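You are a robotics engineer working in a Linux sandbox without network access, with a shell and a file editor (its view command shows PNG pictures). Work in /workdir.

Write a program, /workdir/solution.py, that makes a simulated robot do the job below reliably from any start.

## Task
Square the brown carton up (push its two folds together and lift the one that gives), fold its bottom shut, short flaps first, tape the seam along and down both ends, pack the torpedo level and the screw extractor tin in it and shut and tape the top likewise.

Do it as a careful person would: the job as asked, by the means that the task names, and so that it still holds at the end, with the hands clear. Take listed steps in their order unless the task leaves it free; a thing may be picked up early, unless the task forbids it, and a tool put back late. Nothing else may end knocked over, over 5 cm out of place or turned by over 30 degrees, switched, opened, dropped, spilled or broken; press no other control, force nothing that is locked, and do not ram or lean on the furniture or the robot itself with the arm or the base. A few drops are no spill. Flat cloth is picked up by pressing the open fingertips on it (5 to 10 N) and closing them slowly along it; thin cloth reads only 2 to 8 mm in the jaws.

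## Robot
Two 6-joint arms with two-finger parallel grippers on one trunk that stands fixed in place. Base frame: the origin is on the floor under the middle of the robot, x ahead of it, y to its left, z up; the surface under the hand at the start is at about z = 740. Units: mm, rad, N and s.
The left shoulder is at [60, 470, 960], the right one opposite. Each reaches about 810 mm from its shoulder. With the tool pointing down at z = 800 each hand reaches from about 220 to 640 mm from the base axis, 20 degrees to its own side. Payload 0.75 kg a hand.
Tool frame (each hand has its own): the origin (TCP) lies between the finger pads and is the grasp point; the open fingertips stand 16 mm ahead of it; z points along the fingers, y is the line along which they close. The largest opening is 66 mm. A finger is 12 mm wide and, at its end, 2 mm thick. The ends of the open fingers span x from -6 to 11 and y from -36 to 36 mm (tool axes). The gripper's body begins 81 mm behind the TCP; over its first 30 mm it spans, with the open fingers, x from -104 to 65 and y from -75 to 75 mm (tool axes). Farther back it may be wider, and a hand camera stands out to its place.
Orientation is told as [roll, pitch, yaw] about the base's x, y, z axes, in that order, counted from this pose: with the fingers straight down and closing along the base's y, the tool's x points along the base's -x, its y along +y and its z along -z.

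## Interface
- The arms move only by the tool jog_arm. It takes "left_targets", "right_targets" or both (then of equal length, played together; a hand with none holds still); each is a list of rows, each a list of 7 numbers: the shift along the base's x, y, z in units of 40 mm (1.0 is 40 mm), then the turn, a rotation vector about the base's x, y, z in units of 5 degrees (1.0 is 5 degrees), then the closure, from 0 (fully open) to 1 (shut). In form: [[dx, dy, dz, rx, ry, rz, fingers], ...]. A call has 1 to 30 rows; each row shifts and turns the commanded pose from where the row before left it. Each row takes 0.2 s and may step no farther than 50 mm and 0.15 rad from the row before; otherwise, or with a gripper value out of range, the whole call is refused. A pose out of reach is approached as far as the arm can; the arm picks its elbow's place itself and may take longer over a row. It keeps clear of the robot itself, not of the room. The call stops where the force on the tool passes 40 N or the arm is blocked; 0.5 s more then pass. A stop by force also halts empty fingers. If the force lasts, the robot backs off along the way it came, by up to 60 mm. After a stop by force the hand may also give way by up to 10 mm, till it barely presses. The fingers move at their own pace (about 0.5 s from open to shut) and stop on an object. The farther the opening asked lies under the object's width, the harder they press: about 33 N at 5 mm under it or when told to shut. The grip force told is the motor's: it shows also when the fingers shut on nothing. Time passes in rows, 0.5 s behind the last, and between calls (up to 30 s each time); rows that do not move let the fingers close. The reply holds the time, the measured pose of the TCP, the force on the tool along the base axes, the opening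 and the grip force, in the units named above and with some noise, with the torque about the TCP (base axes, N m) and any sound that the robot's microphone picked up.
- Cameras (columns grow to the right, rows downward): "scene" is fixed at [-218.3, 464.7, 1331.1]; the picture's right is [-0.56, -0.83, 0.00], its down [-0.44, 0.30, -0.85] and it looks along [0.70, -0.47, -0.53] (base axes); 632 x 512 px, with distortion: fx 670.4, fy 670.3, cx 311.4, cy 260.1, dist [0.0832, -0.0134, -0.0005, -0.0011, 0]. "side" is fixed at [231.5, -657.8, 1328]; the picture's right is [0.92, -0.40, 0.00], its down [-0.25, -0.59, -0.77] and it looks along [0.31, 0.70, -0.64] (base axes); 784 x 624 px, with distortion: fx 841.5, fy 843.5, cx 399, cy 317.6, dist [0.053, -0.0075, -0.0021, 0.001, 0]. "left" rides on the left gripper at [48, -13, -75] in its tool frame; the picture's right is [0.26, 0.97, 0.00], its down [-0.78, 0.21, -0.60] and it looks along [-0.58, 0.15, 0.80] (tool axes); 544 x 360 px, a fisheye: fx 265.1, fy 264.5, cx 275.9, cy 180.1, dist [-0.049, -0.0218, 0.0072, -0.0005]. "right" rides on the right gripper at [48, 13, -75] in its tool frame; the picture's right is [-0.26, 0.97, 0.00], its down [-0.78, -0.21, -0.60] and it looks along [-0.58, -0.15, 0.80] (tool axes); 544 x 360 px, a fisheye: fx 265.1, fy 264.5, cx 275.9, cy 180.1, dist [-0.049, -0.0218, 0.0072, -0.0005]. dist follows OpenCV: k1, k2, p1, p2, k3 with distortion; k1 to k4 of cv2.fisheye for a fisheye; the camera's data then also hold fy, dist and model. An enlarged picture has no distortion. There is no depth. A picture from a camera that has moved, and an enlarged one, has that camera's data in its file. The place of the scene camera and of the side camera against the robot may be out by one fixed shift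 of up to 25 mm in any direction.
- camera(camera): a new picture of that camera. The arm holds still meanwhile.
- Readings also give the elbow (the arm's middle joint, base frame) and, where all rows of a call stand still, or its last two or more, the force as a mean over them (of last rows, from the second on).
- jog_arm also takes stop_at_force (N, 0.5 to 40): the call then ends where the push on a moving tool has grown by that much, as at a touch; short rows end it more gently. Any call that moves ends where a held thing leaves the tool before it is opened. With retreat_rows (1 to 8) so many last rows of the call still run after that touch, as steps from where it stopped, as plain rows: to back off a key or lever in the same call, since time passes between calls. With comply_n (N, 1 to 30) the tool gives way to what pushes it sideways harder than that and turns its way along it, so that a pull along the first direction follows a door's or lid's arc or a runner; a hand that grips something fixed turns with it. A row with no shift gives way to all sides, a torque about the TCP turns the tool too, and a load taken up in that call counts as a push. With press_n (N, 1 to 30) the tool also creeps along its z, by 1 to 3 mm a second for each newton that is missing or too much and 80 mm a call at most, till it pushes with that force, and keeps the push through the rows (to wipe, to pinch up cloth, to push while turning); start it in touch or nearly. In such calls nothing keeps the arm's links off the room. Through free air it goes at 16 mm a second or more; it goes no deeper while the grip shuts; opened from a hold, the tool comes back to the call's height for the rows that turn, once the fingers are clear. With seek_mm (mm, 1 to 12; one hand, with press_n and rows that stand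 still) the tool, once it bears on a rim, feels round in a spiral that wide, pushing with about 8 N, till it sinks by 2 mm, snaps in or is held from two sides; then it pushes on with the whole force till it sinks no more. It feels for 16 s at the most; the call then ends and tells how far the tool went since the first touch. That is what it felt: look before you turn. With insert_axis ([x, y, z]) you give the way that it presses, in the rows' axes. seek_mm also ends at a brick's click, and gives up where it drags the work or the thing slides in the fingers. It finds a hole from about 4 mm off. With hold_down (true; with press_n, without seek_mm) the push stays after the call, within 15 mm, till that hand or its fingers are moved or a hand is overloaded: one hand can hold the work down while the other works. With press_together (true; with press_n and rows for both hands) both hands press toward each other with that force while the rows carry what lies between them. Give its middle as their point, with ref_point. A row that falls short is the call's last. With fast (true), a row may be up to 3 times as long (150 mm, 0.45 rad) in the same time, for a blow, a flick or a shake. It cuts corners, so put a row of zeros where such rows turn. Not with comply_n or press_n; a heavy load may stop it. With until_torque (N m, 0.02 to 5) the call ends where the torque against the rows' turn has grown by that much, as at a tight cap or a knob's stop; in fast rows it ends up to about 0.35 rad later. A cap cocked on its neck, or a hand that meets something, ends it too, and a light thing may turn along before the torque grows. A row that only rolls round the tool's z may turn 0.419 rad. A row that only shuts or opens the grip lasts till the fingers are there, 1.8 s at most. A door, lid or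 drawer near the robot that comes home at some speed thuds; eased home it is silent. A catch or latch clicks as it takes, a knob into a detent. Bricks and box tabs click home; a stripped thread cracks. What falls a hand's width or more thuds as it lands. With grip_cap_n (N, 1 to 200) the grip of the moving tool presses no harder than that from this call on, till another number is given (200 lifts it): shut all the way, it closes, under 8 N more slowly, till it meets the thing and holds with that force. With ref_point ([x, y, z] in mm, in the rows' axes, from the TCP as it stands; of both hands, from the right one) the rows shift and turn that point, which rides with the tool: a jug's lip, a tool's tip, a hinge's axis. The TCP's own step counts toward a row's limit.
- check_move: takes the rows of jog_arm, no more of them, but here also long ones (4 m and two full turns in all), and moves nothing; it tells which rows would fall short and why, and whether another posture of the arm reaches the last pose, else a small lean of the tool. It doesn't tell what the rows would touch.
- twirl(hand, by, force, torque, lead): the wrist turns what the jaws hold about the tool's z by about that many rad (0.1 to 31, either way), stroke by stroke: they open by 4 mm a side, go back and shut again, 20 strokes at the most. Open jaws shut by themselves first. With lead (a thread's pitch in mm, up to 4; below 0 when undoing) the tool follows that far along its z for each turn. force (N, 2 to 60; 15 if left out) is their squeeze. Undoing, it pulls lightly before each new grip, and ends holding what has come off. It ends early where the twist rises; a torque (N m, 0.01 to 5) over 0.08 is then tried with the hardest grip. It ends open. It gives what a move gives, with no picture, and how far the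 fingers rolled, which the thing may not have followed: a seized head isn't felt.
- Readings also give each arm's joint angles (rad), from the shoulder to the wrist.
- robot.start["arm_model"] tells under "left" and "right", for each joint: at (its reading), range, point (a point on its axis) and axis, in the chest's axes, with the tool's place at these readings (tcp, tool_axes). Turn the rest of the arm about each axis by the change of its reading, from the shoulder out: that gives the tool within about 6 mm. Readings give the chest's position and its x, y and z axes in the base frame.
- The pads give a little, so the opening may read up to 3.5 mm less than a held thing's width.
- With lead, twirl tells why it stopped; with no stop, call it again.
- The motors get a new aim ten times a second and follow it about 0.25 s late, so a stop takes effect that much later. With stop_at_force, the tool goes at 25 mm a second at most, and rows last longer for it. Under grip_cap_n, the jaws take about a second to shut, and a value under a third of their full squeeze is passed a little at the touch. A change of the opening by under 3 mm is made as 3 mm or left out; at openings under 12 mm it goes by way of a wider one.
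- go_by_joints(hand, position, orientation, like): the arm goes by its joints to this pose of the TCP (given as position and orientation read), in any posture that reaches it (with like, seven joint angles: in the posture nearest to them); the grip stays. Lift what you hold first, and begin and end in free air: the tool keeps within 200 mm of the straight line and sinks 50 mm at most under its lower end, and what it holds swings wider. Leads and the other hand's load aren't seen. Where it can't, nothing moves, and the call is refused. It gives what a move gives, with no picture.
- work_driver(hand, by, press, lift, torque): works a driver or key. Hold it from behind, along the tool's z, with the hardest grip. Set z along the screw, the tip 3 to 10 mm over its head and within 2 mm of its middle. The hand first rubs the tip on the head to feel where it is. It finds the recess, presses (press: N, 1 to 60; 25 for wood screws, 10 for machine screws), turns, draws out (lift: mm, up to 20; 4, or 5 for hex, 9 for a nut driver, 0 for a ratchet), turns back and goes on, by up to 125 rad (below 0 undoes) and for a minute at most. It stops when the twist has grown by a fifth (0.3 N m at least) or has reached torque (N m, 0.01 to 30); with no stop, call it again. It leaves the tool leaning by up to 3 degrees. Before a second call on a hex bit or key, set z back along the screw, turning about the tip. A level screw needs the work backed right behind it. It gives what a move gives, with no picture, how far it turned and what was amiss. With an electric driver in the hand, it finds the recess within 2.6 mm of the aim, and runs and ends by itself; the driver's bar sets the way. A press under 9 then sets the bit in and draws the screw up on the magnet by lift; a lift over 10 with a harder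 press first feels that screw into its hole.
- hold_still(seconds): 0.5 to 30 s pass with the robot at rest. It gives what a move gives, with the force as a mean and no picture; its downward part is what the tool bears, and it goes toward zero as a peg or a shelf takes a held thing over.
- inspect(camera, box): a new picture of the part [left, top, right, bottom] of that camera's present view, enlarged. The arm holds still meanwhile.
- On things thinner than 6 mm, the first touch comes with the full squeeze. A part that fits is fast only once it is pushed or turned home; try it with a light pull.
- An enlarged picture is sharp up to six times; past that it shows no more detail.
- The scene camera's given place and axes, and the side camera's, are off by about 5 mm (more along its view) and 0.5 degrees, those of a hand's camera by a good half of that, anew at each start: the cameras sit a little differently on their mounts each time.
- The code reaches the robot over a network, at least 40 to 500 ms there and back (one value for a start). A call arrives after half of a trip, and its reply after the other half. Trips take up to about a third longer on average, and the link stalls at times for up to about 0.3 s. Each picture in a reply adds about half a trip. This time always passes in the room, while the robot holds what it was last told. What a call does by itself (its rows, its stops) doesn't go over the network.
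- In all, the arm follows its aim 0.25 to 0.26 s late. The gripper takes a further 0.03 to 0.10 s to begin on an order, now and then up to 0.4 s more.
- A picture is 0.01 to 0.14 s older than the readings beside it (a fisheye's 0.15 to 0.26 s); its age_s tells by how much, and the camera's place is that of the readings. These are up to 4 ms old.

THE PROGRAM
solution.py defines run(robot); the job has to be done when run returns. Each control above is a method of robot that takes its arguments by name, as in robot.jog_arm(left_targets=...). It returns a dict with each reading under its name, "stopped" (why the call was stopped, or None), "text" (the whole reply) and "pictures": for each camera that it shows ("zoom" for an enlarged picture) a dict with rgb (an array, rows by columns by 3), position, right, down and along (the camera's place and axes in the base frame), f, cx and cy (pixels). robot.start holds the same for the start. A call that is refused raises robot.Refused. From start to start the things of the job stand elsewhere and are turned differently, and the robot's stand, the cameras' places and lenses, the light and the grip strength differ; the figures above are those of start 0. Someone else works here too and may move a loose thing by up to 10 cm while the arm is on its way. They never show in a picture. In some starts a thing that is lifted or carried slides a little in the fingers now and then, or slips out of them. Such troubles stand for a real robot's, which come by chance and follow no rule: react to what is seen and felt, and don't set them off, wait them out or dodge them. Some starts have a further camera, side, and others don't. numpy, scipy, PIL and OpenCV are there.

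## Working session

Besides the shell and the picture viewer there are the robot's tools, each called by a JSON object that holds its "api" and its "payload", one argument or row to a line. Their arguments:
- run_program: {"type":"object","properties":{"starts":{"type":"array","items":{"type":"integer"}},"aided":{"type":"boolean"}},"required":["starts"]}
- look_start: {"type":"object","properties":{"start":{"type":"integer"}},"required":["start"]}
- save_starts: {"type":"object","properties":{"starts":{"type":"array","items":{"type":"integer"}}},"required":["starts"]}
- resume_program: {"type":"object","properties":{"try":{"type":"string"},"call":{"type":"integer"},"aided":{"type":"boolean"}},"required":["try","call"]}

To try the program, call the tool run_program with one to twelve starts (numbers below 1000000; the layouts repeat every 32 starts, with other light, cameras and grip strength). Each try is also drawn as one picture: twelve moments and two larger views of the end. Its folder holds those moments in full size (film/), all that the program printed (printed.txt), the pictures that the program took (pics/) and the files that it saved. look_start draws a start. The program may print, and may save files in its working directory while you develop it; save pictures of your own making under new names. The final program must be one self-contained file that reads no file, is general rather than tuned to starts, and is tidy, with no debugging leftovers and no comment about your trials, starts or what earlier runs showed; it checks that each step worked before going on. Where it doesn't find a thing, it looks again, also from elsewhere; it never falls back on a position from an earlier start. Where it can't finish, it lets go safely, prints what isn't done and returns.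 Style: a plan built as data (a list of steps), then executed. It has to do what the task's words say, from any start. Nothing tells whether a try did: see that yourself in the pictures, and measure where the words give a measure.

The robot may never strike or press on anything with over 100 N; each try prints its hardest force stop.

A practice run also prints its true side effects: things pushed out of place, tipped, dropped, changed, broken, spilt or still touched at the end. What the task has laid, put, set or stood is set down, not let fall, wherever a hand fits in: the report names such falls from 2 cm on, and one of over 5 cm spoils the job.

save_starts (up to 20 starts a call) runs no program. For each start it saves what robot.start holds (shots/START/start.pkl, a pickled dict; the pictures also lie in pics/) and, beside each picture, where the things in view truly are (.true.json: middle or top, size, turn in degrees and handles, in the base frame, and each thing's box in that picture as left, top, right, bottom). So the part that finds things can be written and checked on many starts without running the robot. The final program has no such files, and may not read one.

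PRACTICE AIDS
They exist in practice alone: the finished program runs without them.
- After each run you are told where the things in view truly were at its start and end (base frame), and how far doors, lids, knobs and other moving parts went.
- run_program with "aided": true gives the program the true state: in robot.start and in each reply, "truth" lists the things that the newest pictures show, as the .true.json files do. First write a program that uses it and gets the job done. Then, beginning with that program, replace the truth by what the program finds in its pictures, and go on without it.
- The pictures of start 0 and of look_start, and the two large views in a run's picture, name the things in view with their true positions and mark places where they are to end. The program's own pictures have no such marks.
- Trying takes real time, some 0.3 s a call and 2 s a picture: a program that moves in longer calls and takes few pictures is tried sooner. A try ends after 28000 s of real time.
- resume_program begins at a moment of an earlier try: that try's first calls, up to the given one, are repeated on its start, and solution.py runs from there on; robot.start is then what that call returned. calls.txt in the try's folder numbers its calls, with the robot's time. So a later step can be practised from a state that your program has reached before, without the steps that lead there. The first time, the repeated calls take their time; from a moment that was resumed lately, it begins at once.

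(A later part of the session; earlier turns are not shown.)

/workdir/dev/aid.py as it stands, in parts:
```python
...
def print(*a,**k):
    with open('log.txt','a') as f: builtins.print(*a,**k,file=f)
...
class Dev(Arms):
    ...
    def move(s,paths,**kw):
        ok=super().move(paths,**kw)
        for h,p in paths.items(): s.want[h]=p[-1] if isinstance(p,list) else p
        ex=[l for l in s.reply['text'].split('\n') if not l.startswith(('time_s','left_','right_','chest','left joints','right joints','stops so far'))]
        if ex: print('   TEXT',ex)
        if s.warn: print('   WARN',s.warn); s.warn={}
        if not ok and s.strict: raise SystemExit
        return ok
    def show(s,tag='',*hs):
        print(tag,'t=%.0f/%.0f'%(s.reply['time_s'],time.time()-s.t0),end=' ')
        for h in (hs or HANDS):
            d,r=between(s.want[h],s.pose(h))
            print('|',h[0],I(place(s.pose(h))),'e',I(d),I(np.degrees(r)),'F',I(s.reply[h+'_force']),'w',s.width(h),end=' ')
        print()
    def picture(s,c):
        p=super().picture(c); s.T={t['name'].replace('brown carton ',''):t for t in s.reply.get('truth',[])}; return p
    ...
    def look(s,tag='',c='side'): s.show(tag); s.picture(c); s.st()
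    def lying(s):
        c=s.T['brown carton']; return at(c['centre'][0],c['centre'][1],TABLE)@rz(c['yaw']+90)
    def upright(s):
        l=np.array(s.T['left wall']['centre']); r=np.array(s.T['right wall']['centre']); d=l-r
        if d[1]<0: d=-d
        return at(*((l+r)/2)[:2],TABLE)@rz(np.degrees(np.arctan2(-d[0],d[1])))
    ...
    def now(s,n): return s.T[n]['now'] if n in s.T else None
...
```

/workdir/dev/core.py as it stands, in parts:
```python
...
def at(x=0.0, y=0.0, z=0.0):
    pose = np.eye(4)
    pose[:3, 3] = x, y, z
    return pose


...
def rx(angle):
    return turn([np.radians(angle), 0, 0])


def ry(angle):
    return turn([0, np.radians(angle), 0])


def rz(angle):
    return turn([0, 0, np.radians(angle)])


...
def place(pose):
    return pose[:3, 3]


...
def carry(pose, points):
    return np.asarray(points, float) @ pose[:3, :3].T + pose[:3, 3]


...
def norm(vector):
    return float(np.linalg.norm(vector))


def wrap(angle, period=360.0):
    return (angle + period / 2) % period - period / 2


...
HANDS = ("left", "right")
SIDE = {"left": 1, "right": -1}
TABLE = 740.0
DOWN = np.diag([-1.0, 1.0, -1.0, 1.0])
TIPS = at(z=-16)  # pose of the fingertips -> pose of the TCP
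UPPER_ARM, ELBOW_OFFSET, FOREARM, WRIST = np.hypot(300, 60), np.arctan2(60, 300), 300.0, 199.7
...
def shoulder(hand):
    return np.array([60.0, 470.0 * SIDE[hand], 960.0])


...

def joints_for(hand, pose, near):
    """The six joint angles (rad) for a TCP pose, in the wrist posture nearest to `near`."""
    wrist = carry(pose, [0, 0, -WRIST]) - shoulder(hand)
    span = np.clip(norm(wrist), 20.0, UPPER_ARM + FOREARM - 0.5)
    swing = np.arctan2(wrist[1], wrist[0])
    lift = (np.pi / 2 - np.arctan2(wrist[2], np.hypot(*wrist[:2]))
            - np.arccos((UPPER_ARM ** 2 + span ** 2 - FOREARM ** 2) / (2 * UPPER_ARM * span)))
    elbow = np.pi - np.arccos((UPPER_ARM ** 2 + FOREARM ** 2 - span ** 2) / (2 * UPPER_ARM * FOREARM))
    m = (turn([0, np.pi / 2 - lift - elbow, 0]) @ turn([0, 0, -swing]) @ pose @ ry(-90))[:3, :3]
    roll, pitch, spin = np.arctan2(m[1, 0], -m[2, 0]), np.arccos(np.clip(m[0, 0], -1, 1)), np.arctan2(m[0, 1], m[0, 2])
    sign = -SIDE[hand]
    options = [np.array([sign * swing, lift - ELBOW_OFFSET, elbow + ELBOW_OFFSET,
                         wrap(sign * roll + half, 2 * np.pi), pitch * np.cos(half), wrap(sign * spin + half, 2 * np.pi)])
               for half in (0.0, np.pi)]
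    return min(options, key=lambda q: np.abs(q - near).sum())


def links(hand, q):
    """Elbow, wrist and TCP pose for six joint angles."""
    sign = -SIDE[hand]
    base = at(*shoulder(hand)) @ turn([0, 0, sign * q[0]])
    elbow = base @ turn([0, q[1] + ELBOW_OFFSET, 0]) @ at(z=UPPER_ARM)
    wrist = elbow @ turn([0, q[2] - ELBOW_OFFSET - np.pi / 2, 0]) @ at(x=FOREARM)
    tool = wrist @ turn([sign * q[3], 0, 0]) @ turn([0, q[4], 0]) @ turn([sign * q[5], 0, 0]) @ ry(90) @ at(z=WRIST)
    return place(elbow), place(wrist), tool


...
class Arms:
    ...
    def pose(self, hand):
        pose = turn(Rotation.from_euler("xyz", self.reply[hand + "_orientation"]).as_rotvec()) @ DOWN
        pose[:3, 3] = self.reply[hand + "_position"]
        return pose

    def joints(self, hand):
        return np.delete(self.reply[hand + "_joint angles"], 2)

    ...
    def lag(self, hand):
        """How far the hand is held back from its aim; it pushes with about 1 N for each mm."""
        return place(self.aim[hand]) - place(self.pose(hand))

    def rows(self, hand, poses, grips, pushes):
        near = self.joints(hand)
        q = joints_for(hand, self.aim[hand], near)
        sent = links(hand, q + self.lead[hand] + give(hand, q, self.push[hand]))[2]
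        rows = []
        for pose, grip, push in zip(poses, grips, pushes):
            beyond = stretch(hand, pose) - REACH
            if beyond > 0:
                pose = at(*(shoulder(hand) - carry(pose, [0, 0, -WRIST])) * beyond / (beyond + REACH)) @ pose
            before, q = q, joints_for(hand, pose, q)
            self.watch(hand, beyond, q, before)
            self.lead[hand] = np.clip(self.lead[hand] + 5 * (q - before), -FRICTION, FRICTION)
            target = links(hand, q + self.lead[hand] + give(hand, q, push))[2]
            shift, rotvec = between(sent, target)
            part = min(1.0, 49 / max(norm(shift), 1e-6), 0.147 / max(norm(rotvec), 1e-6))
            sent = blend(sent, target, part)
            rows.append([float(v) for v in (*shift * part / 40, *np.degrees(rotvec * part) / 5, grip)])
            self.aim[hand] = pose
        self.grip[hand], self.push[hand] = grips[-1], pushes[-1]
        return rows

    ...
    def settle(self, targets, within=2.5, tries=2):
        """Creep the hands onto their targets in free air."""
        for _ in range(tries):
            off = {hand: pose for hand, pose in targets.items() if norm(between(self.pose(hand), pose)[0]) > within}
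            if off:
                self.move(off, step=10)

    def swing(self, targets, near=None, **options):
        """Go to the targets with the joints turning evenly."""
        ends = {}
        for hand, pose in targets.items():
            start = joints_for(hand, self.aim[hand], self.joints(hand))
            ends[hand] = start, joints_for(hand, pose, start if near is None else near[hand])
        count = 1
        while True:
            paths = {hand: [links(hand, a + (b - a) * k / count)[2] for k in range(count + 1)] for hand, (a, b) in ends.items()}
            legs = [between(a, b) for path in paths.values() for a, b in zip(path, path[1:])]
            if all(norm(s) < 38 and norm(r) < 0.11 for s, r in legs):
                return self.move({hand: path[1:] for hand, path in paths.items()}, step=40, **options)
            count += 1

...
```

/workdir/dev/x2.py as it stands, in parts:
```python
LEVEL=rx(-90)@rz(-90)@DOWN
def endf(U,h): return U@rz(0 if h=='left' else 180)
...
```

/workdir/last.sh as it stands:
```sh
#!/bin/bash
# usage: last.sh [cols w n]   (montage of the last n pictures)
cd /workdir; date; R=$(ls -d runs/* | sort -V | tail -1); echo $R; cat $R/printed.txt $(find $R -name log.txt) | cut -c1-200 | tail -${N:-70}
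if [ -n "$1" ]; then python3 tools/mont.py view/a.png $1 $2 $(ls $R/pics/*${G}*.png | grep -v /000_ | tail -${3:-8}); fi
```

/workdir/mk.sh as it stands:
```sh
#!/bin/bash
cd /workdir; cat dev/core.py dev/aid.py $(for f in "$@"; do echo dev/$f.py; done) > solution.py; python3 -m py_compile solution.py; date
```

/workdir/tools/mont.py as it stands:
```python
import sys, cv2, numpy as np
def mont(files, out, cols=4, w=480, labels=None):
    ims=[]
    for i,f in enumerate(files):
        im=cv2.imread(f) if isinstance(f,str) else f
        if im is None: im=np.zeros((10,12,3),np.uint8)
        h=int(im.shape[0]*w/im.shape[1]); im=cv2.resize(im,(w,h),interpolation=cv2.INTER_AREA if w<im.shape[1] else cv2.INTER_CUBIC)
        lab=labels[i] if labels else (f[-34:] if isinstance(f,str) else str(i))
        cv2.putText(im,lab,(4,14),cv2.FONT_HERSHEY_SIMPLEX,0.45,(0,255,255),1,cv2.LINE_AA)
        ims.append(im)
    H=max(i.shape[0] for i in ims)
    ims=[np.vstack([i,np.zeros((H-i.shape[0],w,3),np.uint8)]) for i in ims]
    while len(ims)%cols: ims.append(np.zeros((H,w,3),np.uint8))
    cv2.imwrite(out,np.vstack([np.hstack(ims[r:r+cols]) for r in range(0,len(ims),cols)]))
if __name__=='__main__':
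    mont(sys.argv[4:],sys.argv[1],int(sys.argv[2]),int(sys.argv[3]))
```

View /workdir/view/a.png

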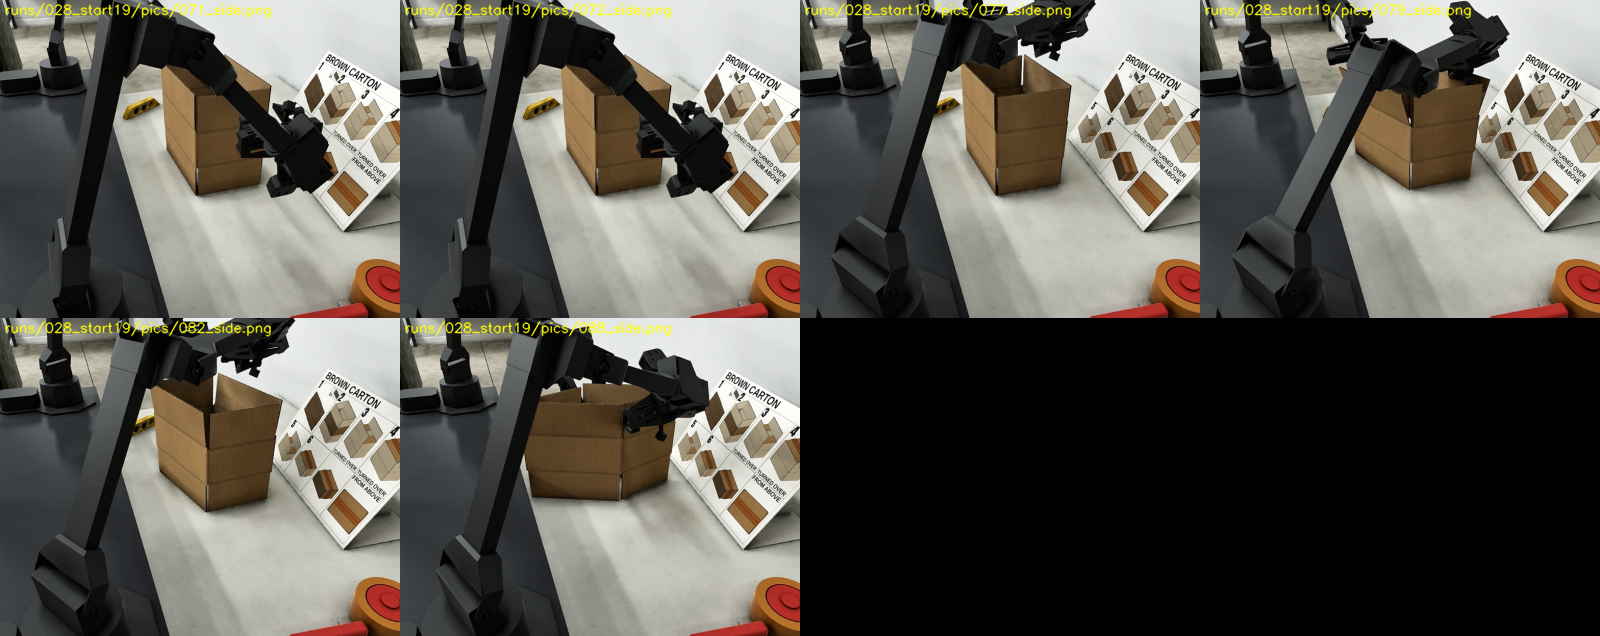

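```bash
cd /workdir; cat > dev/x3.py <<'EOF'
def main(b):
    b.picture('side'); U=b.upright(); zh=183; beta=35
    def P(h,s,hh): return endf(U,h)@at(0,122-s,zh+hh)@rx(beta)@LEVEL@TIPS
    def both(L,**kw): return b.move({h:[P(h,*l) for l in L] for h in HANDS},**kw)
    b.swing({h:P(h,-30,65) for h in HANDS},grip=0); b.settle({h:P(h,-30,65) for h in HANDS})
    for s in (-8,-2,3,8,14,20,28):
        both([(s,65)],step=6,touch=HANDS); b.look('s%d'%s); print('     ',b.T['left wall']['centre'],b.T['right wall']['centre'],[b.now(n+' bottom flap') for n in ('left','right','front','back')])
        if s in (-2,8,20): b.picture('left'); b.picture('right')
EOF
./mk.sh x2 x3
```

```text
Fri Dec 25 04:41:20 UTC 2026
```

{"api": "resume_program", "payload": {
  "try": "025_start19",
  "call": 53,
  "aided": true
}}

```text
start 19: the program ran to its end; ended at 124 s after 23 calls; force stops 0; side effects: pa carton left bottom is still touched; pa carton right bottom is still touched; pa carton front bottom is still touched; picture: runs/029_start19/film.png
truly, at the start (base frame, mm): brown carton middle [356.0, -142.0, 742.0], turned -91.0 degrees; torpedo level middle [343.0, 150.0, 759.0], turned -143.0 degrees; brown carton inside top [311.0, -141.0, 828.0], turned -91.0 degrees; screw extractor tin middle [520.0, 143.0, 755.0], turned -100.0 degrees; brown carton left wall middle [357.0, -106.0, 749.0], turned to 2.0 degrees (shut 90.0, open 0.0); brown carton left bottom flap middle [267.0, -105.0, 749.0], turned to 0.0 degrees (shut 90.0, open 0.0); brown carton front bottom flap middle [262.0, -140.0, 742.0], turned to 0.0 degrees (shut 90.0, open 0.0); brown carton left top flap middle [447.0, -108.0, 749.0], turned to 0.0 degrees (shut 90.0,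 open 0.0); brown carton front top flap middle [450.0, -143.0, 742.0], turned to 0.0 degrees (shut 90.0, open 0.0); brown carton back wall middle [353.0, -311.0, 752.0], turned to 178.0 degrees (shut 90.0, open 0.0); brown carton back bottom flap middle [259.0, -310.0, 752.0], turned to 0.0 degrees (shut 90.0, open 0.0); brown carton back top flap middle [447.0, -313.0, 752.0], turned to 0.0 degrees (shut 90.0, open 0.0); brown carton right wall middle [352.0, -347.0, 745.0], turned to 2.0 degrees (shut 90.0, open 0.0); brown carton right bottom flap middle [263.0, -345.0, 745.0], turned to -0.0 degrees (shut 90.0, open 0.0); brown carton right top flap middle [442.0, -348.0, 745.0], turned to -0.0 degrees (shut 90.0, open 0.0)
truly, at the end (base frame, mm): brown carton middle [317.0, -38.0, 876.0], turned -51.0 degrees; torpedo level middle [300.0, 372.0, 759.0], turned -149.0 degrees; screw extractor tin middle [520.0, 143.0, 755.0], turned -100.0 degrees; brown carton right bottom flap middle [479.0, -122.0, 966.0], turned to 4.0 degrees (shut 90.0, open 0.0); brown carton left bottom flap middle [327.0, 61.0, 966.0], turned to 4.9 degrees (shut 90.0, open 0.0); brown carton back bottom flap middle [490.0, -22.0, 970.0], turned to -0.9 degrees (shut 90.0, open 0.0); brown carton right wall middle [479.0, -125.0, 876.0], turned to 55.1 degrees (shut 90.0, open 0.0); brown carton left wall middle [327.0, 64.0, 876.0], turned to 55.1 degrees (shut 90.0, open 0.0); brown carton front bottom flap middle [316.0, -39.0, 970.0], turned to -0.9 degrees (shut 90.0, open 0.0); brown carton back wall middle [489.0, -22.0, 876.0], turned to 124.9 degrees (shut 90.0, open 0.0); brown carton right top flap middle [479.0, -125.0, 787.0], turned to -0.0 degrees (shut 90.0, open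 0.0); brown carton left top flap middle [327.0, 64.0, 787.0], turned to 0.0 degrees (shut 90.0, open 0.0); brown carton back top flap middle [489.0, -23.0, 783.0], turned to 0.6 degrees (shut 90.0, open 0.0); brown carton front top flap middle [317.0, -38.0, 783.0], turned to 0.3 degrees (shut 90.0, open 0.0); leaflet middle [717.0, -166.0, 873.0], turned -95.0 degrees
truly, parts that move: brown carton left wall turns from 90 (shut) to 0 (open) degrees: 2 at the start, 2 to 83.3 on the way, 55.1 at the end; brown carton left bottom flap turns from 90 (shut) to 0 (open) degrees: 0 at the start, 0 to 7.3 on the way, 4.9 at the end; brown carton front bottom flap turns from 90 (shut) to 0 (open) degrees: 0 at the start, -0.9 to 0.4 on the way, -0.9 at the end; brown carton left top flap turns from 90 (shut) to 0 (open) degrees: 0 at the start, 0 to 0 on the way, 0 at the end; brown carton front top flap turns from 90 (shut) to 0 (open) degrees: 0 at the start, 0 to 0.4 on the way, 0.3 at the end; brown carton back wall turns from 90 (shut) to 0 (open) degrees: 178 at the start, 96.7 to 178 on the way, 124.9 at the end; brown carton back bottom flap turns from 90 (shut) to 0 (open) degrees: 0 at the start, -0.9 to 0 on the way, -0.9 at the end; brown carton back top flap turns from 90 (shut) to 0 (open) degrees: 0 at the start, 0 to 0.6 on the way, 0.6 at the end
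```

```bash
cd /workdir; G='[tf]t' ./last.sh; python3 tools/mont.py view/a.png 2 700 $(ls runs/029*/pics/*t.png)
```

```text
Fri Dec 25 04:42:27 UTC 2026
runs/029_start19
s-8 t=115/8 | l (408 117 999) e (1 1 1) (0 -1 0) F (-10 7 -1) w 66.1 | r (424 -169 1000) e (0 0 3) (0 -1 0) F (-11 -5 -1) w 66.1 
   carton (328 -22 876) yaw -86.0 tilt 90 wall 83.3 bottom LRFB 0 0 0 0 top LRFB 0 0 0 1
      [408.0, 95.0, 876.0] [422.0, -148.0, 876.0] [0.0, 0.0, 0.4, 0.0]
s-2 t=116/11 | l (408 111 999) e (1 0 2) (0 -1 0) F (-10 6 0) w 66.1 | r (423 -164 1000) e (0 0 2) (0 -1 0) F (-11 -6 -2) w 66.1 
   carton (327 -27 876) yaw -84.0 tilt 90 wall 83.3 bottom LRFB 1 1 0 0 top LRFB 0 0 0 1
      [402.0, 92.0, 876.0] [426.0, -150.0, 876.0] [0.8, 1.0, 0.4, 0.0]
s3 t=117/16 | l (408 106 999) e (1 1 2) (0 0 0) F (-10 8 -1) w 66.1 | r (423 -159 999) e (1 -1 2) (0 -1 0) F (-12 -8 0) w 66.1 
   carton (326 -33 876) yaw -81.0 tilt 90 wall 83.3 bottom LRFB 3 2 0 0 top LRFB 0 0 0 1
      [395.0, 91.0, 876.0] [432.0, -150.0, 876.0] [2.7, 2.5, 0.4, 0.0]
s8 t=118/18 | l (409 102 999) e (2 2 2) (0 -1 0) F (-10 10 -1) w 66.1 | r (424 -155 999) e (1 -2 2) (0 -1 0) F (-11 -8 0) w 66.1 
   carton (326 -33 876) yaw -81.0 tilt 90 wall 83.3 bottom LRFB 6 6 0 0 top LRFB 0 0 0 1
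      [395.0, 91.0, 876.0] [432.0, -150.0, 876.0] [6.4, 6.0, 0.4, 0.0]
s14 t=120/24 | l (409 96 998) e (1 1 1) (0 -1 0) F (-10 10 -1) w 66.1 | r (423 -149 998) e (1 -2 1) (0 -1 0) F (-11 -8 0) w 66.1 
   carton (324 -33 876) yaw -68.0 tilt 90 wall 69.9 bottom LRFB 6 6 0 0 top LRFB 0 0 0 1
      [367.0, 83.0, 876.0] [456.0, -143.0, 876.0] [6.1, 6.4, -0.1, -0.2]
s20 t=122/26 | l (410 89 999) e (2 1 2) (0 -1 0) F (-10 8 -1) w 66.1 | r (422 -143 999) e (0 -2 1) (0 -1 0) F (-12 -8 -1) w 66.1 
   carton (325 -34 876) yaw -61.0 tilt 90 wall 62.2 bottom LRFB 6 6 -1 -1 top LRFB 0 0 0 1
      [352.0, 76.0, 876.0] [470.0, -137.0, 876.0] [5.5, 6.0, -0.6, -0.8]
s28 t=123/31 | l (410 82 998) e (2 1 1) (0 -1 0) F (-10 8 -1) w 66.1 | r (422 -135 999) e (1 -2 1) (0 -1 0) F (-10 -8 -1) w 66.1 
   carton (317 -38 876) yaw -51.0 tilt 90 wall 55.1 bottom LRFB 5 4 -1 -1 top LRFB 0 0 0 1
      [327.0, 64.0, 876.0] [479.0, -125.0, 876.0] [4.9, 4.0, -0.9, -0.9]
```

View /workdir/view/a.png

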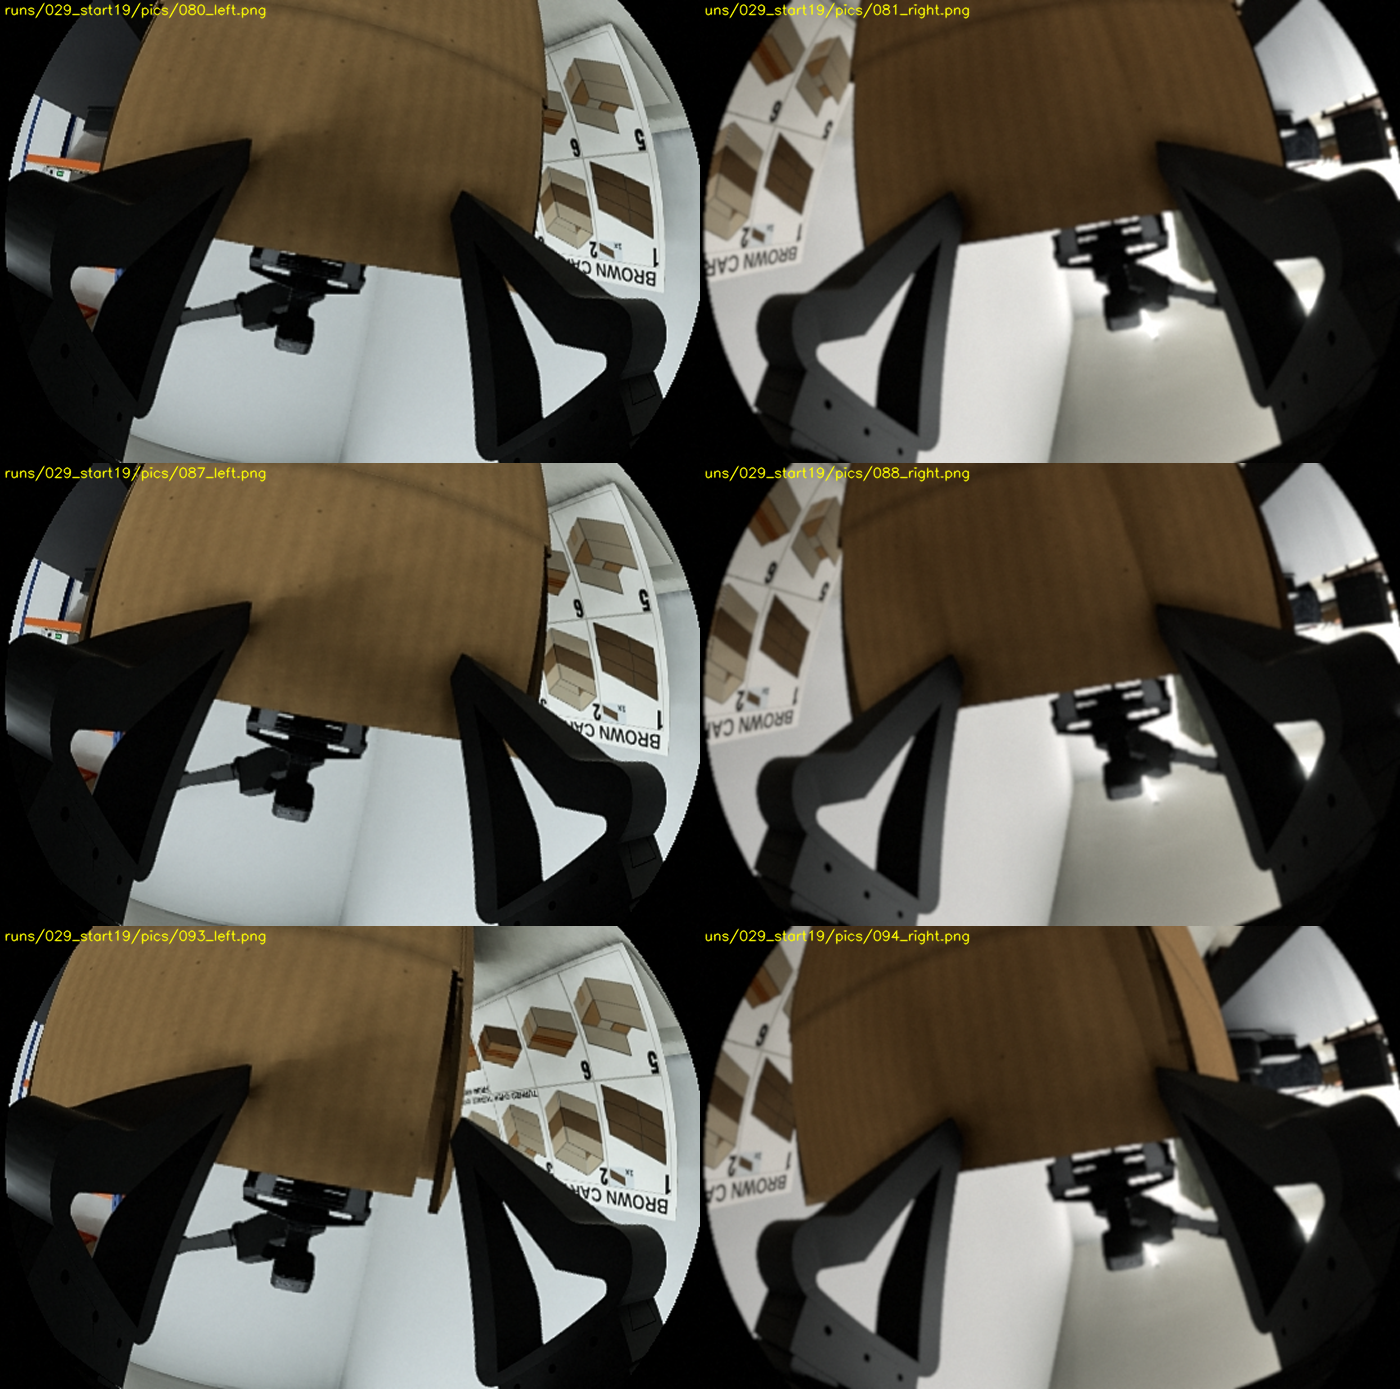

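```bash
cd /workdir; cat > dev/x3.py <<'EOF'
def main(b):
    b.picture('side'); h='right'
    for name,x,y,z in (('table',400,-470,0),('flap',-95,-200,13),('wall',0,-200,13)):
        b.picture('side'); C=b.lying()
        p=np.array([x,y,TABLE]) if name=='table' else carry(C,[x,y,z])
        if name=='table': p[0]=270
        r=p-shoulder(h); r[2]=0; r/=norm(r); t=np.array([-r[1],r[0],0])
        R=rz(np.degrees(np.arctan2(r[1],r[0])))@ry(-20)@DOWN@TIPS
        P=lambda d,up=0:at(*(p+t*d))@at(z=up)@R
        b.swing({h:P(0,60)},grip=1); b.move({h:P(0,12)},step=10); b.settle({h:P(0,12)})
        dn={h:[0,0,-10]}
        b.move({h:P(0)},step=5,push=dn,rest=3); b.show(name,h); z0=place(b.pose(h)); f0=np.array(b.reply[h+'_force'])
        for d in (15,30,45,30,15,0):
            b.move({h:P(d)},step=4,push=dn,rest=3); f=np.array(b.reply[h+'_force'])
            b.picture('side') if d in (45,0) else 0
            print('  d',d,'moved %.1f'%((place(b.pose(h))-z0)@t),'Ft %.1f Fz %.1f'%(f@t,f[2]),b.T['brown carton']['centre'],b.T['brown carton']['yaw'])
        b.move({h:P(0,70)},step=15)
EOF
./mk.sh x2 x3
```

```text
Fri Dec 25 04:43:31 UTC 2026
```

{"api": "run_program", "payload": {
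  "starts": [19],
  "aided": true
}}

```text
start 19: the program ran to its end; ended at 5 s after 4 calls; force stops 0; side effects: none; picture: runs/030_start19/film.png
truly, at the start (base frame, mm): brown carton middle [356.0, -142.0, 742.0], turned -91.0 degrees; torpedo level middle [343.0, 150.0, 759.0], turned -143.0 degrees; brown carton inside top [311.0, -141.0, 828.0], turned -91.0 degrees; screw extractor tin middle [520.0, 143.0, 755.0], turned -100.0 degrees; brown carton left wall middle [357.0, -106.0, 749.0], turned to 2.0 degrees (shut 90.0, open 0.0); brown carton left bottom flap middle [267.0, -105.0, 749.0], turned to 0.0 degrees (shut 90.0, open 0.0); brown carton front bottom flap middle [262.0, -140.0, 742.0], turned to 0.0 degrees (shut 90.0, open 0.0); brown carton left top flap middle [447.0, -108.0, 749.0], turned to 0.0 degrees (shut 90.0, open 0.0); brown carton front top flap middle [450.0, -143.0, 742.0], turned to 0.0 degrees (shut 90.0, open 0.0); brown carton back wall middle [353.0, -311.0, 752.0], turned to 178.0 degrees (shut 90.0, open 0.0); brown carton back bottom flap middle [259.0, -310.0, 752.0], turned to 0.0 degrees (shut 90.0, open 0.0); brown carton back top flap middle [447.0, -313.0, 752.0], turned to 0.0 degrees (shut 90.0, open 0.0); brown carton right wall middle [352.0, -347.0, 745.0], turned to 2.0 degrees (shut 90.0, open 0.0); brown carton right bottom flap middle [263.0, -345.0, 745.0], turned to -0.0 degrees (shut 90.0, open 0.0); brown carton right top flap middle [442.0, -348.0, 745.0], turned to -0.0 degrees (shut 90.0, open 0.0)
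truly, at the end (base frame, mm): brown carton middle [356.0, -142.0, 742.0], turned -91.0 degrees; torpedo level middle [343.0, 150.0, 759.0], turned -143.0 degrees; brown carton inside top [311.0, -141.0, 828.0], turned -91.0 degrees; screw extractor tin middle [520.0, 143.0, 755.0], turned -100.0 degrees; brown carton right bottom flap middle [263.0, -345.0, 745.0], turned to -0.0 degrees (shut 90.0, open 0.0); brown carton right wall middle [352.0, -347.0, 745.0], turned to 2.0 degrees (shut 90.0, open 0.0); brown carton back bottom flap middle [259.0, -310.0, 752.0], turned to 0.0 degrees (shut 90.0, open 0.0); brown carton back wall middle [353.0, -311.0, 752.0], turned to 178.0 degrees (shut 90.0, open 0.0); brown carton right top flap middle [442.0, -348.0, 745.0], turned to -0.0 degrees (shut 90.0, open 0.0); brown carton back top flap middle [447.0, -313.0, 752.0], turned to 0.0 degrees (shut 90.0, open 0.0); red tape gun middle [518.0, -537.0, 769.0], turned -8.0 degrees; brown carton front bottom flap middle [262.0, -140.0, 742.0], turned to 0.0 degrees (shut 90.0, open 0.0); brown carton left bottom flap middle [267.0, -105.0, 749.0], turned to 0.0 degrees (shut 90.0, open 0.0); brown carton left wall middle [357.0, -106.0, 749.0], turned to 2.0 degrees (shut 90.0, open 0.0); brown carton front top flap middle [450.0, -143.0, 742.0], turned to 0.0 degrees (shut 90.0, open 0.0); brown carton left top flap middle [447.0, -108.0, 749.0], turned to 0.0 degrees (shut 90.0, open 0.0)
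truly, parts that move: brown carton left wall turns from 90 (shut) to 0 (open) degrees: 2 at the start, 2 to 2 on the way, 2 at the end; brown carton left bottom flap turns from 90 (shut) to 0 (open) degrees: 0 at the start, 0 to 0 on the way, 0 at the end; brown carton front bottom flap turns from 90 (shut) to 0 (open) degrees: 0 at the start, 0 to 0 on the way, 0 at the end; brown carton left top flap turns from 90 (shut) to 0 (open) degrees: 0 at the start, 0 to 0 on the way, 0 at the end; brown carton front top flap turns from 90 (shut) to 0 (open) degrees: 0 at the start, 0 to 0 on the way, 0 at the end; brown carton back wall turns from 90 (shut) to 0 (open) degrees: 178 at the start, 178 to 178 on the way, 178 at the end; brown carton back bottom flap turns from 90 (shut) to 0 (open) degrees: 0 at the start, 0 to 0 on the way, 0 at the end; brown carton back top flap turns from 90 (shut) to 0 (open) degrees: 0 at the start, 0 to 0 on the way, 0 at the end
```

```bash
cd /workdir; ./last.sh
```

```text
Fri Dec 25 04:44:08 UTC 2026
runs/030_start19
   TEXT ["right hand out of reach, approached as far as the arm can: row 3 (row 3: the arm can't take that pose from this posture; short by 5.0 mm and 0.0 rad)"]
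   WARN {'right jump': '(0 3 165 179 8 -179)(0 6 165 -180 12 -180)', 'right limit': '(0 6 165 -180 12 -180)'}
```

```bash
cd /workdir; python3 - <<'EOF'
s=open('dev/core.py').read()
a=s.index("    sign = -SIDE[hand]\n    options"); b=s.index("def links")
s=s[:a]+'''    sign, half = -SIDE[hand], np.pi * (bend < 0)
    return np.array([sign * swing, lift - ELBOW_OFFSET, elbow + ELBOW_OFFSET,
                     wrap(sign * roll + half, 2 * np.pi), pitch * np.cos(half), wrap(sign * spin + half, 2 * np.pi)])


'''+s[b:]
s=s.replace('''def joints_for(hand, pose, near):
    """The six joint angles (rad) for a TCP pose, in the wrist posture nearest to `near`."""''','''def joints_for(hand, pose, bend=1):
    """The six joint angles (rad) for a TCP pose; the sign of `bend` tells which way the wrist is bent."""''')
s=s.replace('''        near = self.joints(hand)
        q = joints_for(hand, self.aim[hand], near)''','''        bend = self.joints(hand)[4]
        q = joints_for(hand, self.aim[hand], bend)''').replace("joints_for(hand, pose, q)","joints_for(hand, pose, bend)")
s=s.replace("def swing(self, targets, near=None, **options):","def swing(self, targets, **options):")
s=s.replace('''            start = joints_for(hand, self.aim[hand], self.joints(hand))
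            ends[hand] = start, joints_for(hand, pose, start if near is None else near[hand])''','''            bend = self.joints(hand)[4]
            ends[hand] = joints_for(hand, self.aim[hand], bend), joints_for(hand, pose, bend)''')
open('dev/core.py','w').write(s)
EOF
sed -i "s/if name=='table': p\[0\]=270/if name=='table': p[:2]=310,-480/; s/@ry(-20)@DOWN@TIPS/@ry(-5)@DOWN@TIPS/" dev/x3.py; ./mk.sh x2 x3
```

```text
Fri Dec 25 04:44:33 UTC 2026
```

{"api": "run_program", "payload": {
  "starts": [19],
  "aided": true
}}

```text
start 19: the program ran to its end; ended at 8 s after 5 calls; force stops 1, the hardest at 40 N; side effects: none; picture: runs/031_start19/film.png
truly, at the start (base frame, mm): brown carton middle [356.0, -142.0, 742.0], turned -91.0 degrees; torpedo level middle [343.0, 150.0, 759.0], turned -143.0 degrees; brown carton inside top [311.0, -141.0, 828.0], turned -91.0 degrees; screw extractor tin middle [520.0, 143.0, 755.0], turned -100.0 degrees; brown carton left wall middle [357.0, -106.0, 749.0], turned to 2.0 degrees (shut 90.0, open 0.0); brown carton left bottom flap middle [267.0, -105.0, 749.0], turned to 0.0 degrees (shut 90.0, open 0.0); brown carton front bottom flap middle [262.0, -140.0, 742.0], turned to 0.0 degrees (shut 90.0, open 0.0); brown carton left top flap middle [447.0, -108.0, 749.0], turned to 0.0 degrees (shut 90.0, open 0.0); brown carton front top flap middle [450.0, -143.0, 742.0], turned to 0.0 degrees (shut 90.0, open 0.0); brown carton back wall middle [353.0, -311.0, 752.0], turned to 178.0 degrees (shut 90.0, open 0.0); brown carton back bottom flap middle [259.0, -310.0, 752.0], turned to 0.0 degrees (shut 90.0, open 0.0); brown carton back top flap middle [447.0, -313.0, 752.0], turned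 to 0.0 degrees (shut 90.0, open 0.0); brown carton right wall middle [352.0, -347.0, 745.0], turned to 2.0 degrees (shut 90.0, open 0.0); brown carton right bottom flap middle [263.0, -345.0, 745.0], turned to -0.0 degrees (shut 90.0, open 0.0); brown carton right top flap middle [442.0, -348.0, 745.0], turned to -0.0 degrees (shut 90.0, open 0.0)
truly, at the end (base frame, mm): brown carton middle [356.0, -142.0, 742.0], turned -91.0 degrees; torpedo level middle [343.0, 150.0, 759.0], turned -143.0 degrees; brown carton inside top [311.0, -141.0, 828.0], turned -91.0 degrees; screw extractor tin middle [520.0, 143.0, 755.0], turned -100.0 degrees; brown carton right bottom flap middle [263.0, -345.0, 745.0], turned to -0.0 degrees (shut 90.0, open 0.0); brown carton right wall middle [352.0, -347.0, 745.0], turned to 2.0 degrees (shut 90.0, open 0.0); brown carton back wall middle [353.0, -311.0, 752.0], turned to 178.0 degrees (shut 90.0, open 0.0); brown carton back bottom flap middle [259.0, -310.0, 752.0], turned to 0.0 degrees (shut 90.0, open 0.0); brown carton right top flap middle [442.0, -348.0, 745.0], turned to -0.0 degrees (shut 90.0, open 0.0); brown carton back top flap middle [447.0, -313.0, 752.0], turned to 0.0 degrees (shut 90.0, open 0.0); red tape gun middle [518.0, -537.0, 769.0], turned -8.0 degrees; brown carton front bottom flap middle [262.0, -140.0, 742.0], turned to 0.0 degrees (shut 90.0, open 0.0); brown carton front top flap middle [450.0, -143.0, 742.0], turned to 0.0 degrees (shut 90.0, open 0.0); brown carton left bottom flap middle [267.0, -105.0, 749.0], turned to 0.0 degrees (shut 90.0, open 0.0); brown carton left wall middle [357.0, -106.0, 749.0], turned to 2.0 degrees (shut 90.0, open 0.0); brown carton left top flap middle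 [447.0, -108.0, 749.0], turned to 0.0 degrees (shut 90.0, open 0.0)
truly, parts that move: brown carton left wall turns from 90 (shut) to 0 (open) degrees: 2 at the start, 2 to 2 on the way, 2 at the end; brown carton left bottom flap turns from 90 (shut) to 0 (open) degrees: 0 at the start, 0 to 0 on the way, 0 at the end; brown carton front bottom flap turns from 90 (shut) to 0 (open) degrees: 0 at the start, 0 to 0 on the way, 0 at the end; brown carton left top flap turns from 90 (shut) to 0 (open) degrees: 0 at the start, 0 to 0 on the way, 0 at the end; brown carton front top flap turns from 90 (shut) to 0 (open) degrees: 0 at the start, 0 to 0 on the way, 0 at the end; brown carton back wall turns from 90 (shut) to 0 (open) degrees: 178 at the start, 178 to 178 on the way, 178 at the end; brown carton back bottom flap turns from 90 (shut) to 0 (open) degrees: 0 at the start, 0 to 0 on the way, 0 at the end; brown carton back top flap turns from 90 (shut) to 0 (open) degrees: 0 at the start, 0 to 0 on the way, 0 at the end
```

```bash
cd /workdir; ./last.sh
```

```text
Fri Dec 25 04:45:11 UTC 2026
runs/031_start19
   TEXT ['stopped in row 6 (right hand): the force on the tool passed its limit at 40 N (the readings are from after the stop); the commanded pose is now the measured one']
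```

```bash
cd /workdir; cat > dev/x3.py <<'EOF'
def main(b):
    b.picture('side'); h='right'
    for name,x,y,z in (('flap',95,-120,15),('wall',0,-120,15),('table',545,-330,5)):
        b.picture('side'); C=b.lying()
        p=np.array([x,y,TABLE+z]) if name=='table' else carry(C,[x,y,z])
        r=p-shoulder(h); r[2]=0; r/=norm(r); t=np.array([-r[1],r[0],0])
        R=rz(np.degrees(np.arctan2(r[1],r[0])))@ry(-15)@DOWN@TIPS
        P=lambda d,up=0:at(*(p+t*d))@at(z=up)@R
        b.swing({h:P(0,60)},grip=1); b.move({h:P(0,12)},step=10); b.settle({h:P(0,12)})
        dn={h:[0,0,-10]}
        b.move({h:P(0)},step=5,push=dn,rest=3); b.show(name,h); p[2]-=b.lag(h)[2]
        b.move({h:P(0)},step=5,push=dn,rest=3); b.show(name,h); z0=place(b.pose(h))
        for d in (15,30,45,30,15,0):
            b.move({h:P(d)},step=4,push=dn,rest=3); f=np.array(b.reply[h+'_force'])
            b.picture('side') if d in (45,0) else 0
            print('  d',d,'moved %.1f'%((place(b.pose(h))-z0)@t),'Ft %.1f Fz %.1f'%(f@t,f[2]),b.T['brown carton']['centre'],b.T['brown carton']['yaw'])
        b.move({h:P(0,70)},step=15)
EOF
./mk.sh x2 x3
```

```text
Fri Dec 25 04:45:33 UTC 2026
```

{"api": "run_program", "payload": {
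  "starts": [19],
  "aided": true
}}

```text
start 19: the program ran to its end; ended at 56 s after 38 calls; force stops 1, the hardest at 45 N; side effects: none; picture: runs/032_start19/film.png
truly, at the start (base frame, mm): brown carton middle [356.0, -142.0, 742.0], turned -91.0 degrees; torpedo level middle [343.0, 150.0, 759.0], turned -143.0 degrees; brown carton inside top [311.0, -141.0, 828.0], turned -91.0 degrees; screw extractor tin middle [520.0, 143.0, 755.0], turned -100.0 degrees; brown carton left wall middle [357.0, -106.0, 749.0], turned to 2.0 degrees (shut 90.0, open 0.0); brown carton left bottom flap middle [267.0, -105.0, 749.0], turned to 0.0 degrees (shut 90.0, open 0.0); brown carton front bottom flap middle [262.0, -140.0, 742.0], turned to 0.0 degrees (shut 90.0, open 0.0); brown carton left top flap middle [447.0, -108.0, 749.0], turned to 0.0 degrees (shut 90.0, open 0.0); brown carton front top flap middle [450.0, -143.0, 742.0], turned to 0.0 degrees (shut 90.0, open 0.0); brown carton back wall middle [353.0, -311.0, 752.0], turned to 178.0 degrees (shut 90.0, open 0.0); brown carton back bottom flap middle [259.0, -310.0, 752.0], turned to 0.0 degrees (shut 90.0, open 0.0); brown carton back top flap middle [447.0, -313.0, 752.0], turned to 0.0 degrees (shut 90.0, open 0.0); brown carton right wall middle [352.0, -347.0, 745.0], turned to 2.0 degrees (shut 90.0, open 0.0); brown carton right bottom flap middle [263.0, -345.0, 745.0], turned to -0.0 degrees (shut 90.0, open 0.0); brown carton right top flap middle [442.0, -348.0, 745.0], turned to -0.0 degrees (shut 90.0, open 0.0)
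truly, at the end (base frame, mm): brown carton middle [363.0, -131.0, 742.0], turned -97.0 degrees; torpedo level middle [343.0, 150.0, 759.0], turned -143.0 degrees; brown carton inside top [319.0, -125.0, 828.0], turned -97.0 degrees; screw extractor tin middle [520.0, 143.0, 755.0], turned -100.0 degrees; brown carton back top flap middle [436.0, -311.0, 751.0], turned to 0.2 degrees (shut 90.0, open 0.0); brown carton right top flap middle [428.0, -345.0, 745.0], turned to 0.1 degrees (shut 90.0, open 0.0); brown carton back wall middle [343.0, -299.0, 752.0], turned to 178.0 degrees (shut 90.0, open 0.0); brown carton right wall middle [338.0, -335.0, 745.0], turned to 2.0 degrees (shut 90.0, open 0.0); red tape gun middle [518.0, -537.0, 769.0], turned -8.0 degrees; brown carton front top flap middle [456.0, -142.0, 742.0], turned to 0.1 degrees (shut 90.0, open 0.0); brown carton left top flap middle [456.0, -107.0, 749.0], turned to 0.0 degrees (shut 90.0, open 0.0); leaflet middle [717.0, -166.0, 873.0], turned -95.0 degrees; brown carton right bottom flap middle [249.0, -324.0, 745.0], turned to 0.1 degrees (shut 90.0, open 0.0); brown carton back bottom flap middle [249.0, -288.0, 752.0], turned to 0.0 degrees (shut 90.0, open 0.0); brown carton left wall middle [367.0, -96.0, 749.0], turned to 2.0 degrees (shut 90.0, open 0.0); brown carton front bottom flap middle [270.0, -120.0, 742.0], turned to 0.0 degrees (shut 90.0, open 0.0)
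truly, parts that move: brown carton left wall turns from 90 (shut) to 0 (open) degrees: 2 at the start, 2 to 2 on the way, 2 at the end; brown carton left bottom flap turns from 90 (shut) to 0 (open) degrees: 0 at the start, 0 to 0 on the way, 0 at the end; brown carton front bottom flap turns from 90 (shut) to 0 (open) degrees: 0 at the start, 0 to 0 on the way, 0 at the end; brown carton left top flap turns from 90 (shut) to 0 (open) degrees: 0 at the start, 0 to 0 on the way, 0 at the end; brown carton front top flap turns from 90 (shut) to 0 (open) degrees: 0 at the start, 0 to 0.1 on the way, 0.1 at the end; brown carton back wall turns from 90 (shut) to 0 (open) degrees: 178 at the start, 178 to 178 on the way, 178 at the end; brown carton back bottom flap turns from 90 (shut) to 0 (open) degrees: 0 at the start, 0 to 0 on the way, 0 at the end; brown carton back top flap turns from 90 (shut) to 0 (open) degrees: 0 at the start, 0 to 0.4 on the way, 0.2 at the end
```

```bash
cd /workdir; ./last.sh
```

```text
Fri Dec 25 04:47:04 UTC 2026
runs/032_start19
flap t=8/8 | r (443 -268 768) e (-3 -2 -3) (0 0 0) F (-1 -1 28) w 0.0 
flap t=9/9 | r (443 -268 768) e (-2 -2 0) (0 0 0) F (-2 -2 32) w 0.0 
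  d 15 moved 1.5 Ft -12.1 Fz 28.8 [356.0, -142.0, 742.0] -91.0
  d 30 moved 19.8 Ft -10.9 Fz 24.5 [356.0, -142.0, 742.0] -91.0
  d 45 moved 35.7 Ft -10.1 Fz 23.8 [338.0, -111.0, 746.0] -89.0
  d 30 moved 35.7 Ft 6.3 Fz 16.9 [338.0, -111.0, 746.0] -89.0
  d 15 moved 24.1 Ft 8.6 Fz 15.7 [338.0, -111.0, 746.0] -89.0
  d 0 moved 8.4 Ft 7.4 Fz 13.4 [354.0, -134.0, 746.0] -91.0
wall t=30/31 | r (347 -258 768) e (-2 -3 -2) (0 0 0) F (2 -1 27) w 0.0 
wall t=32/33 | r (347 -258 768) e (-2 -3 0) (0 0 0) F (-1 -4 34) w 0.0 
  d 15 moved 7.8 Ft -9.5 Fz 27.9 [367.0, -134.0, 742.0] -97.0
  d 30 moved 23.3 Ft -9.4 Fz 22.6 [367.0, -134.0, 742.0] -97.0
  d 45 moved 37.4 Ft -9.8 Fz 21.3 [348.0, -100.0, 746.0] -98.0
  d 30 moved 36.3 Ft 9.2 Fz 15.9 [348.0, -100.0, 746.0] -98.0
  d 15 moved 20.1 Ft 7.6 Fz 12.2 [348.0, -100.0, 746.0] -98.0
  d 0 moved 5.0 Ft 6.0 Fz 11.0 [364.0, -128.0, 746.0] -97.0
table t=53/54 | r (536 -332 756) e (-5 -1 -5) (0 1 0) F (-8 -4 27) w 0.0 
table t=54/55 | r (536 -332 756) e (-5 -1 0) (0 1 0) F (-14 -6 34) w 0.0 
   TEXT ['stopped in row 6 (right hand): the force on the tool passed its limit at 45 N (the readings are from after the stop); the commanded pose is now the measured one']
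```

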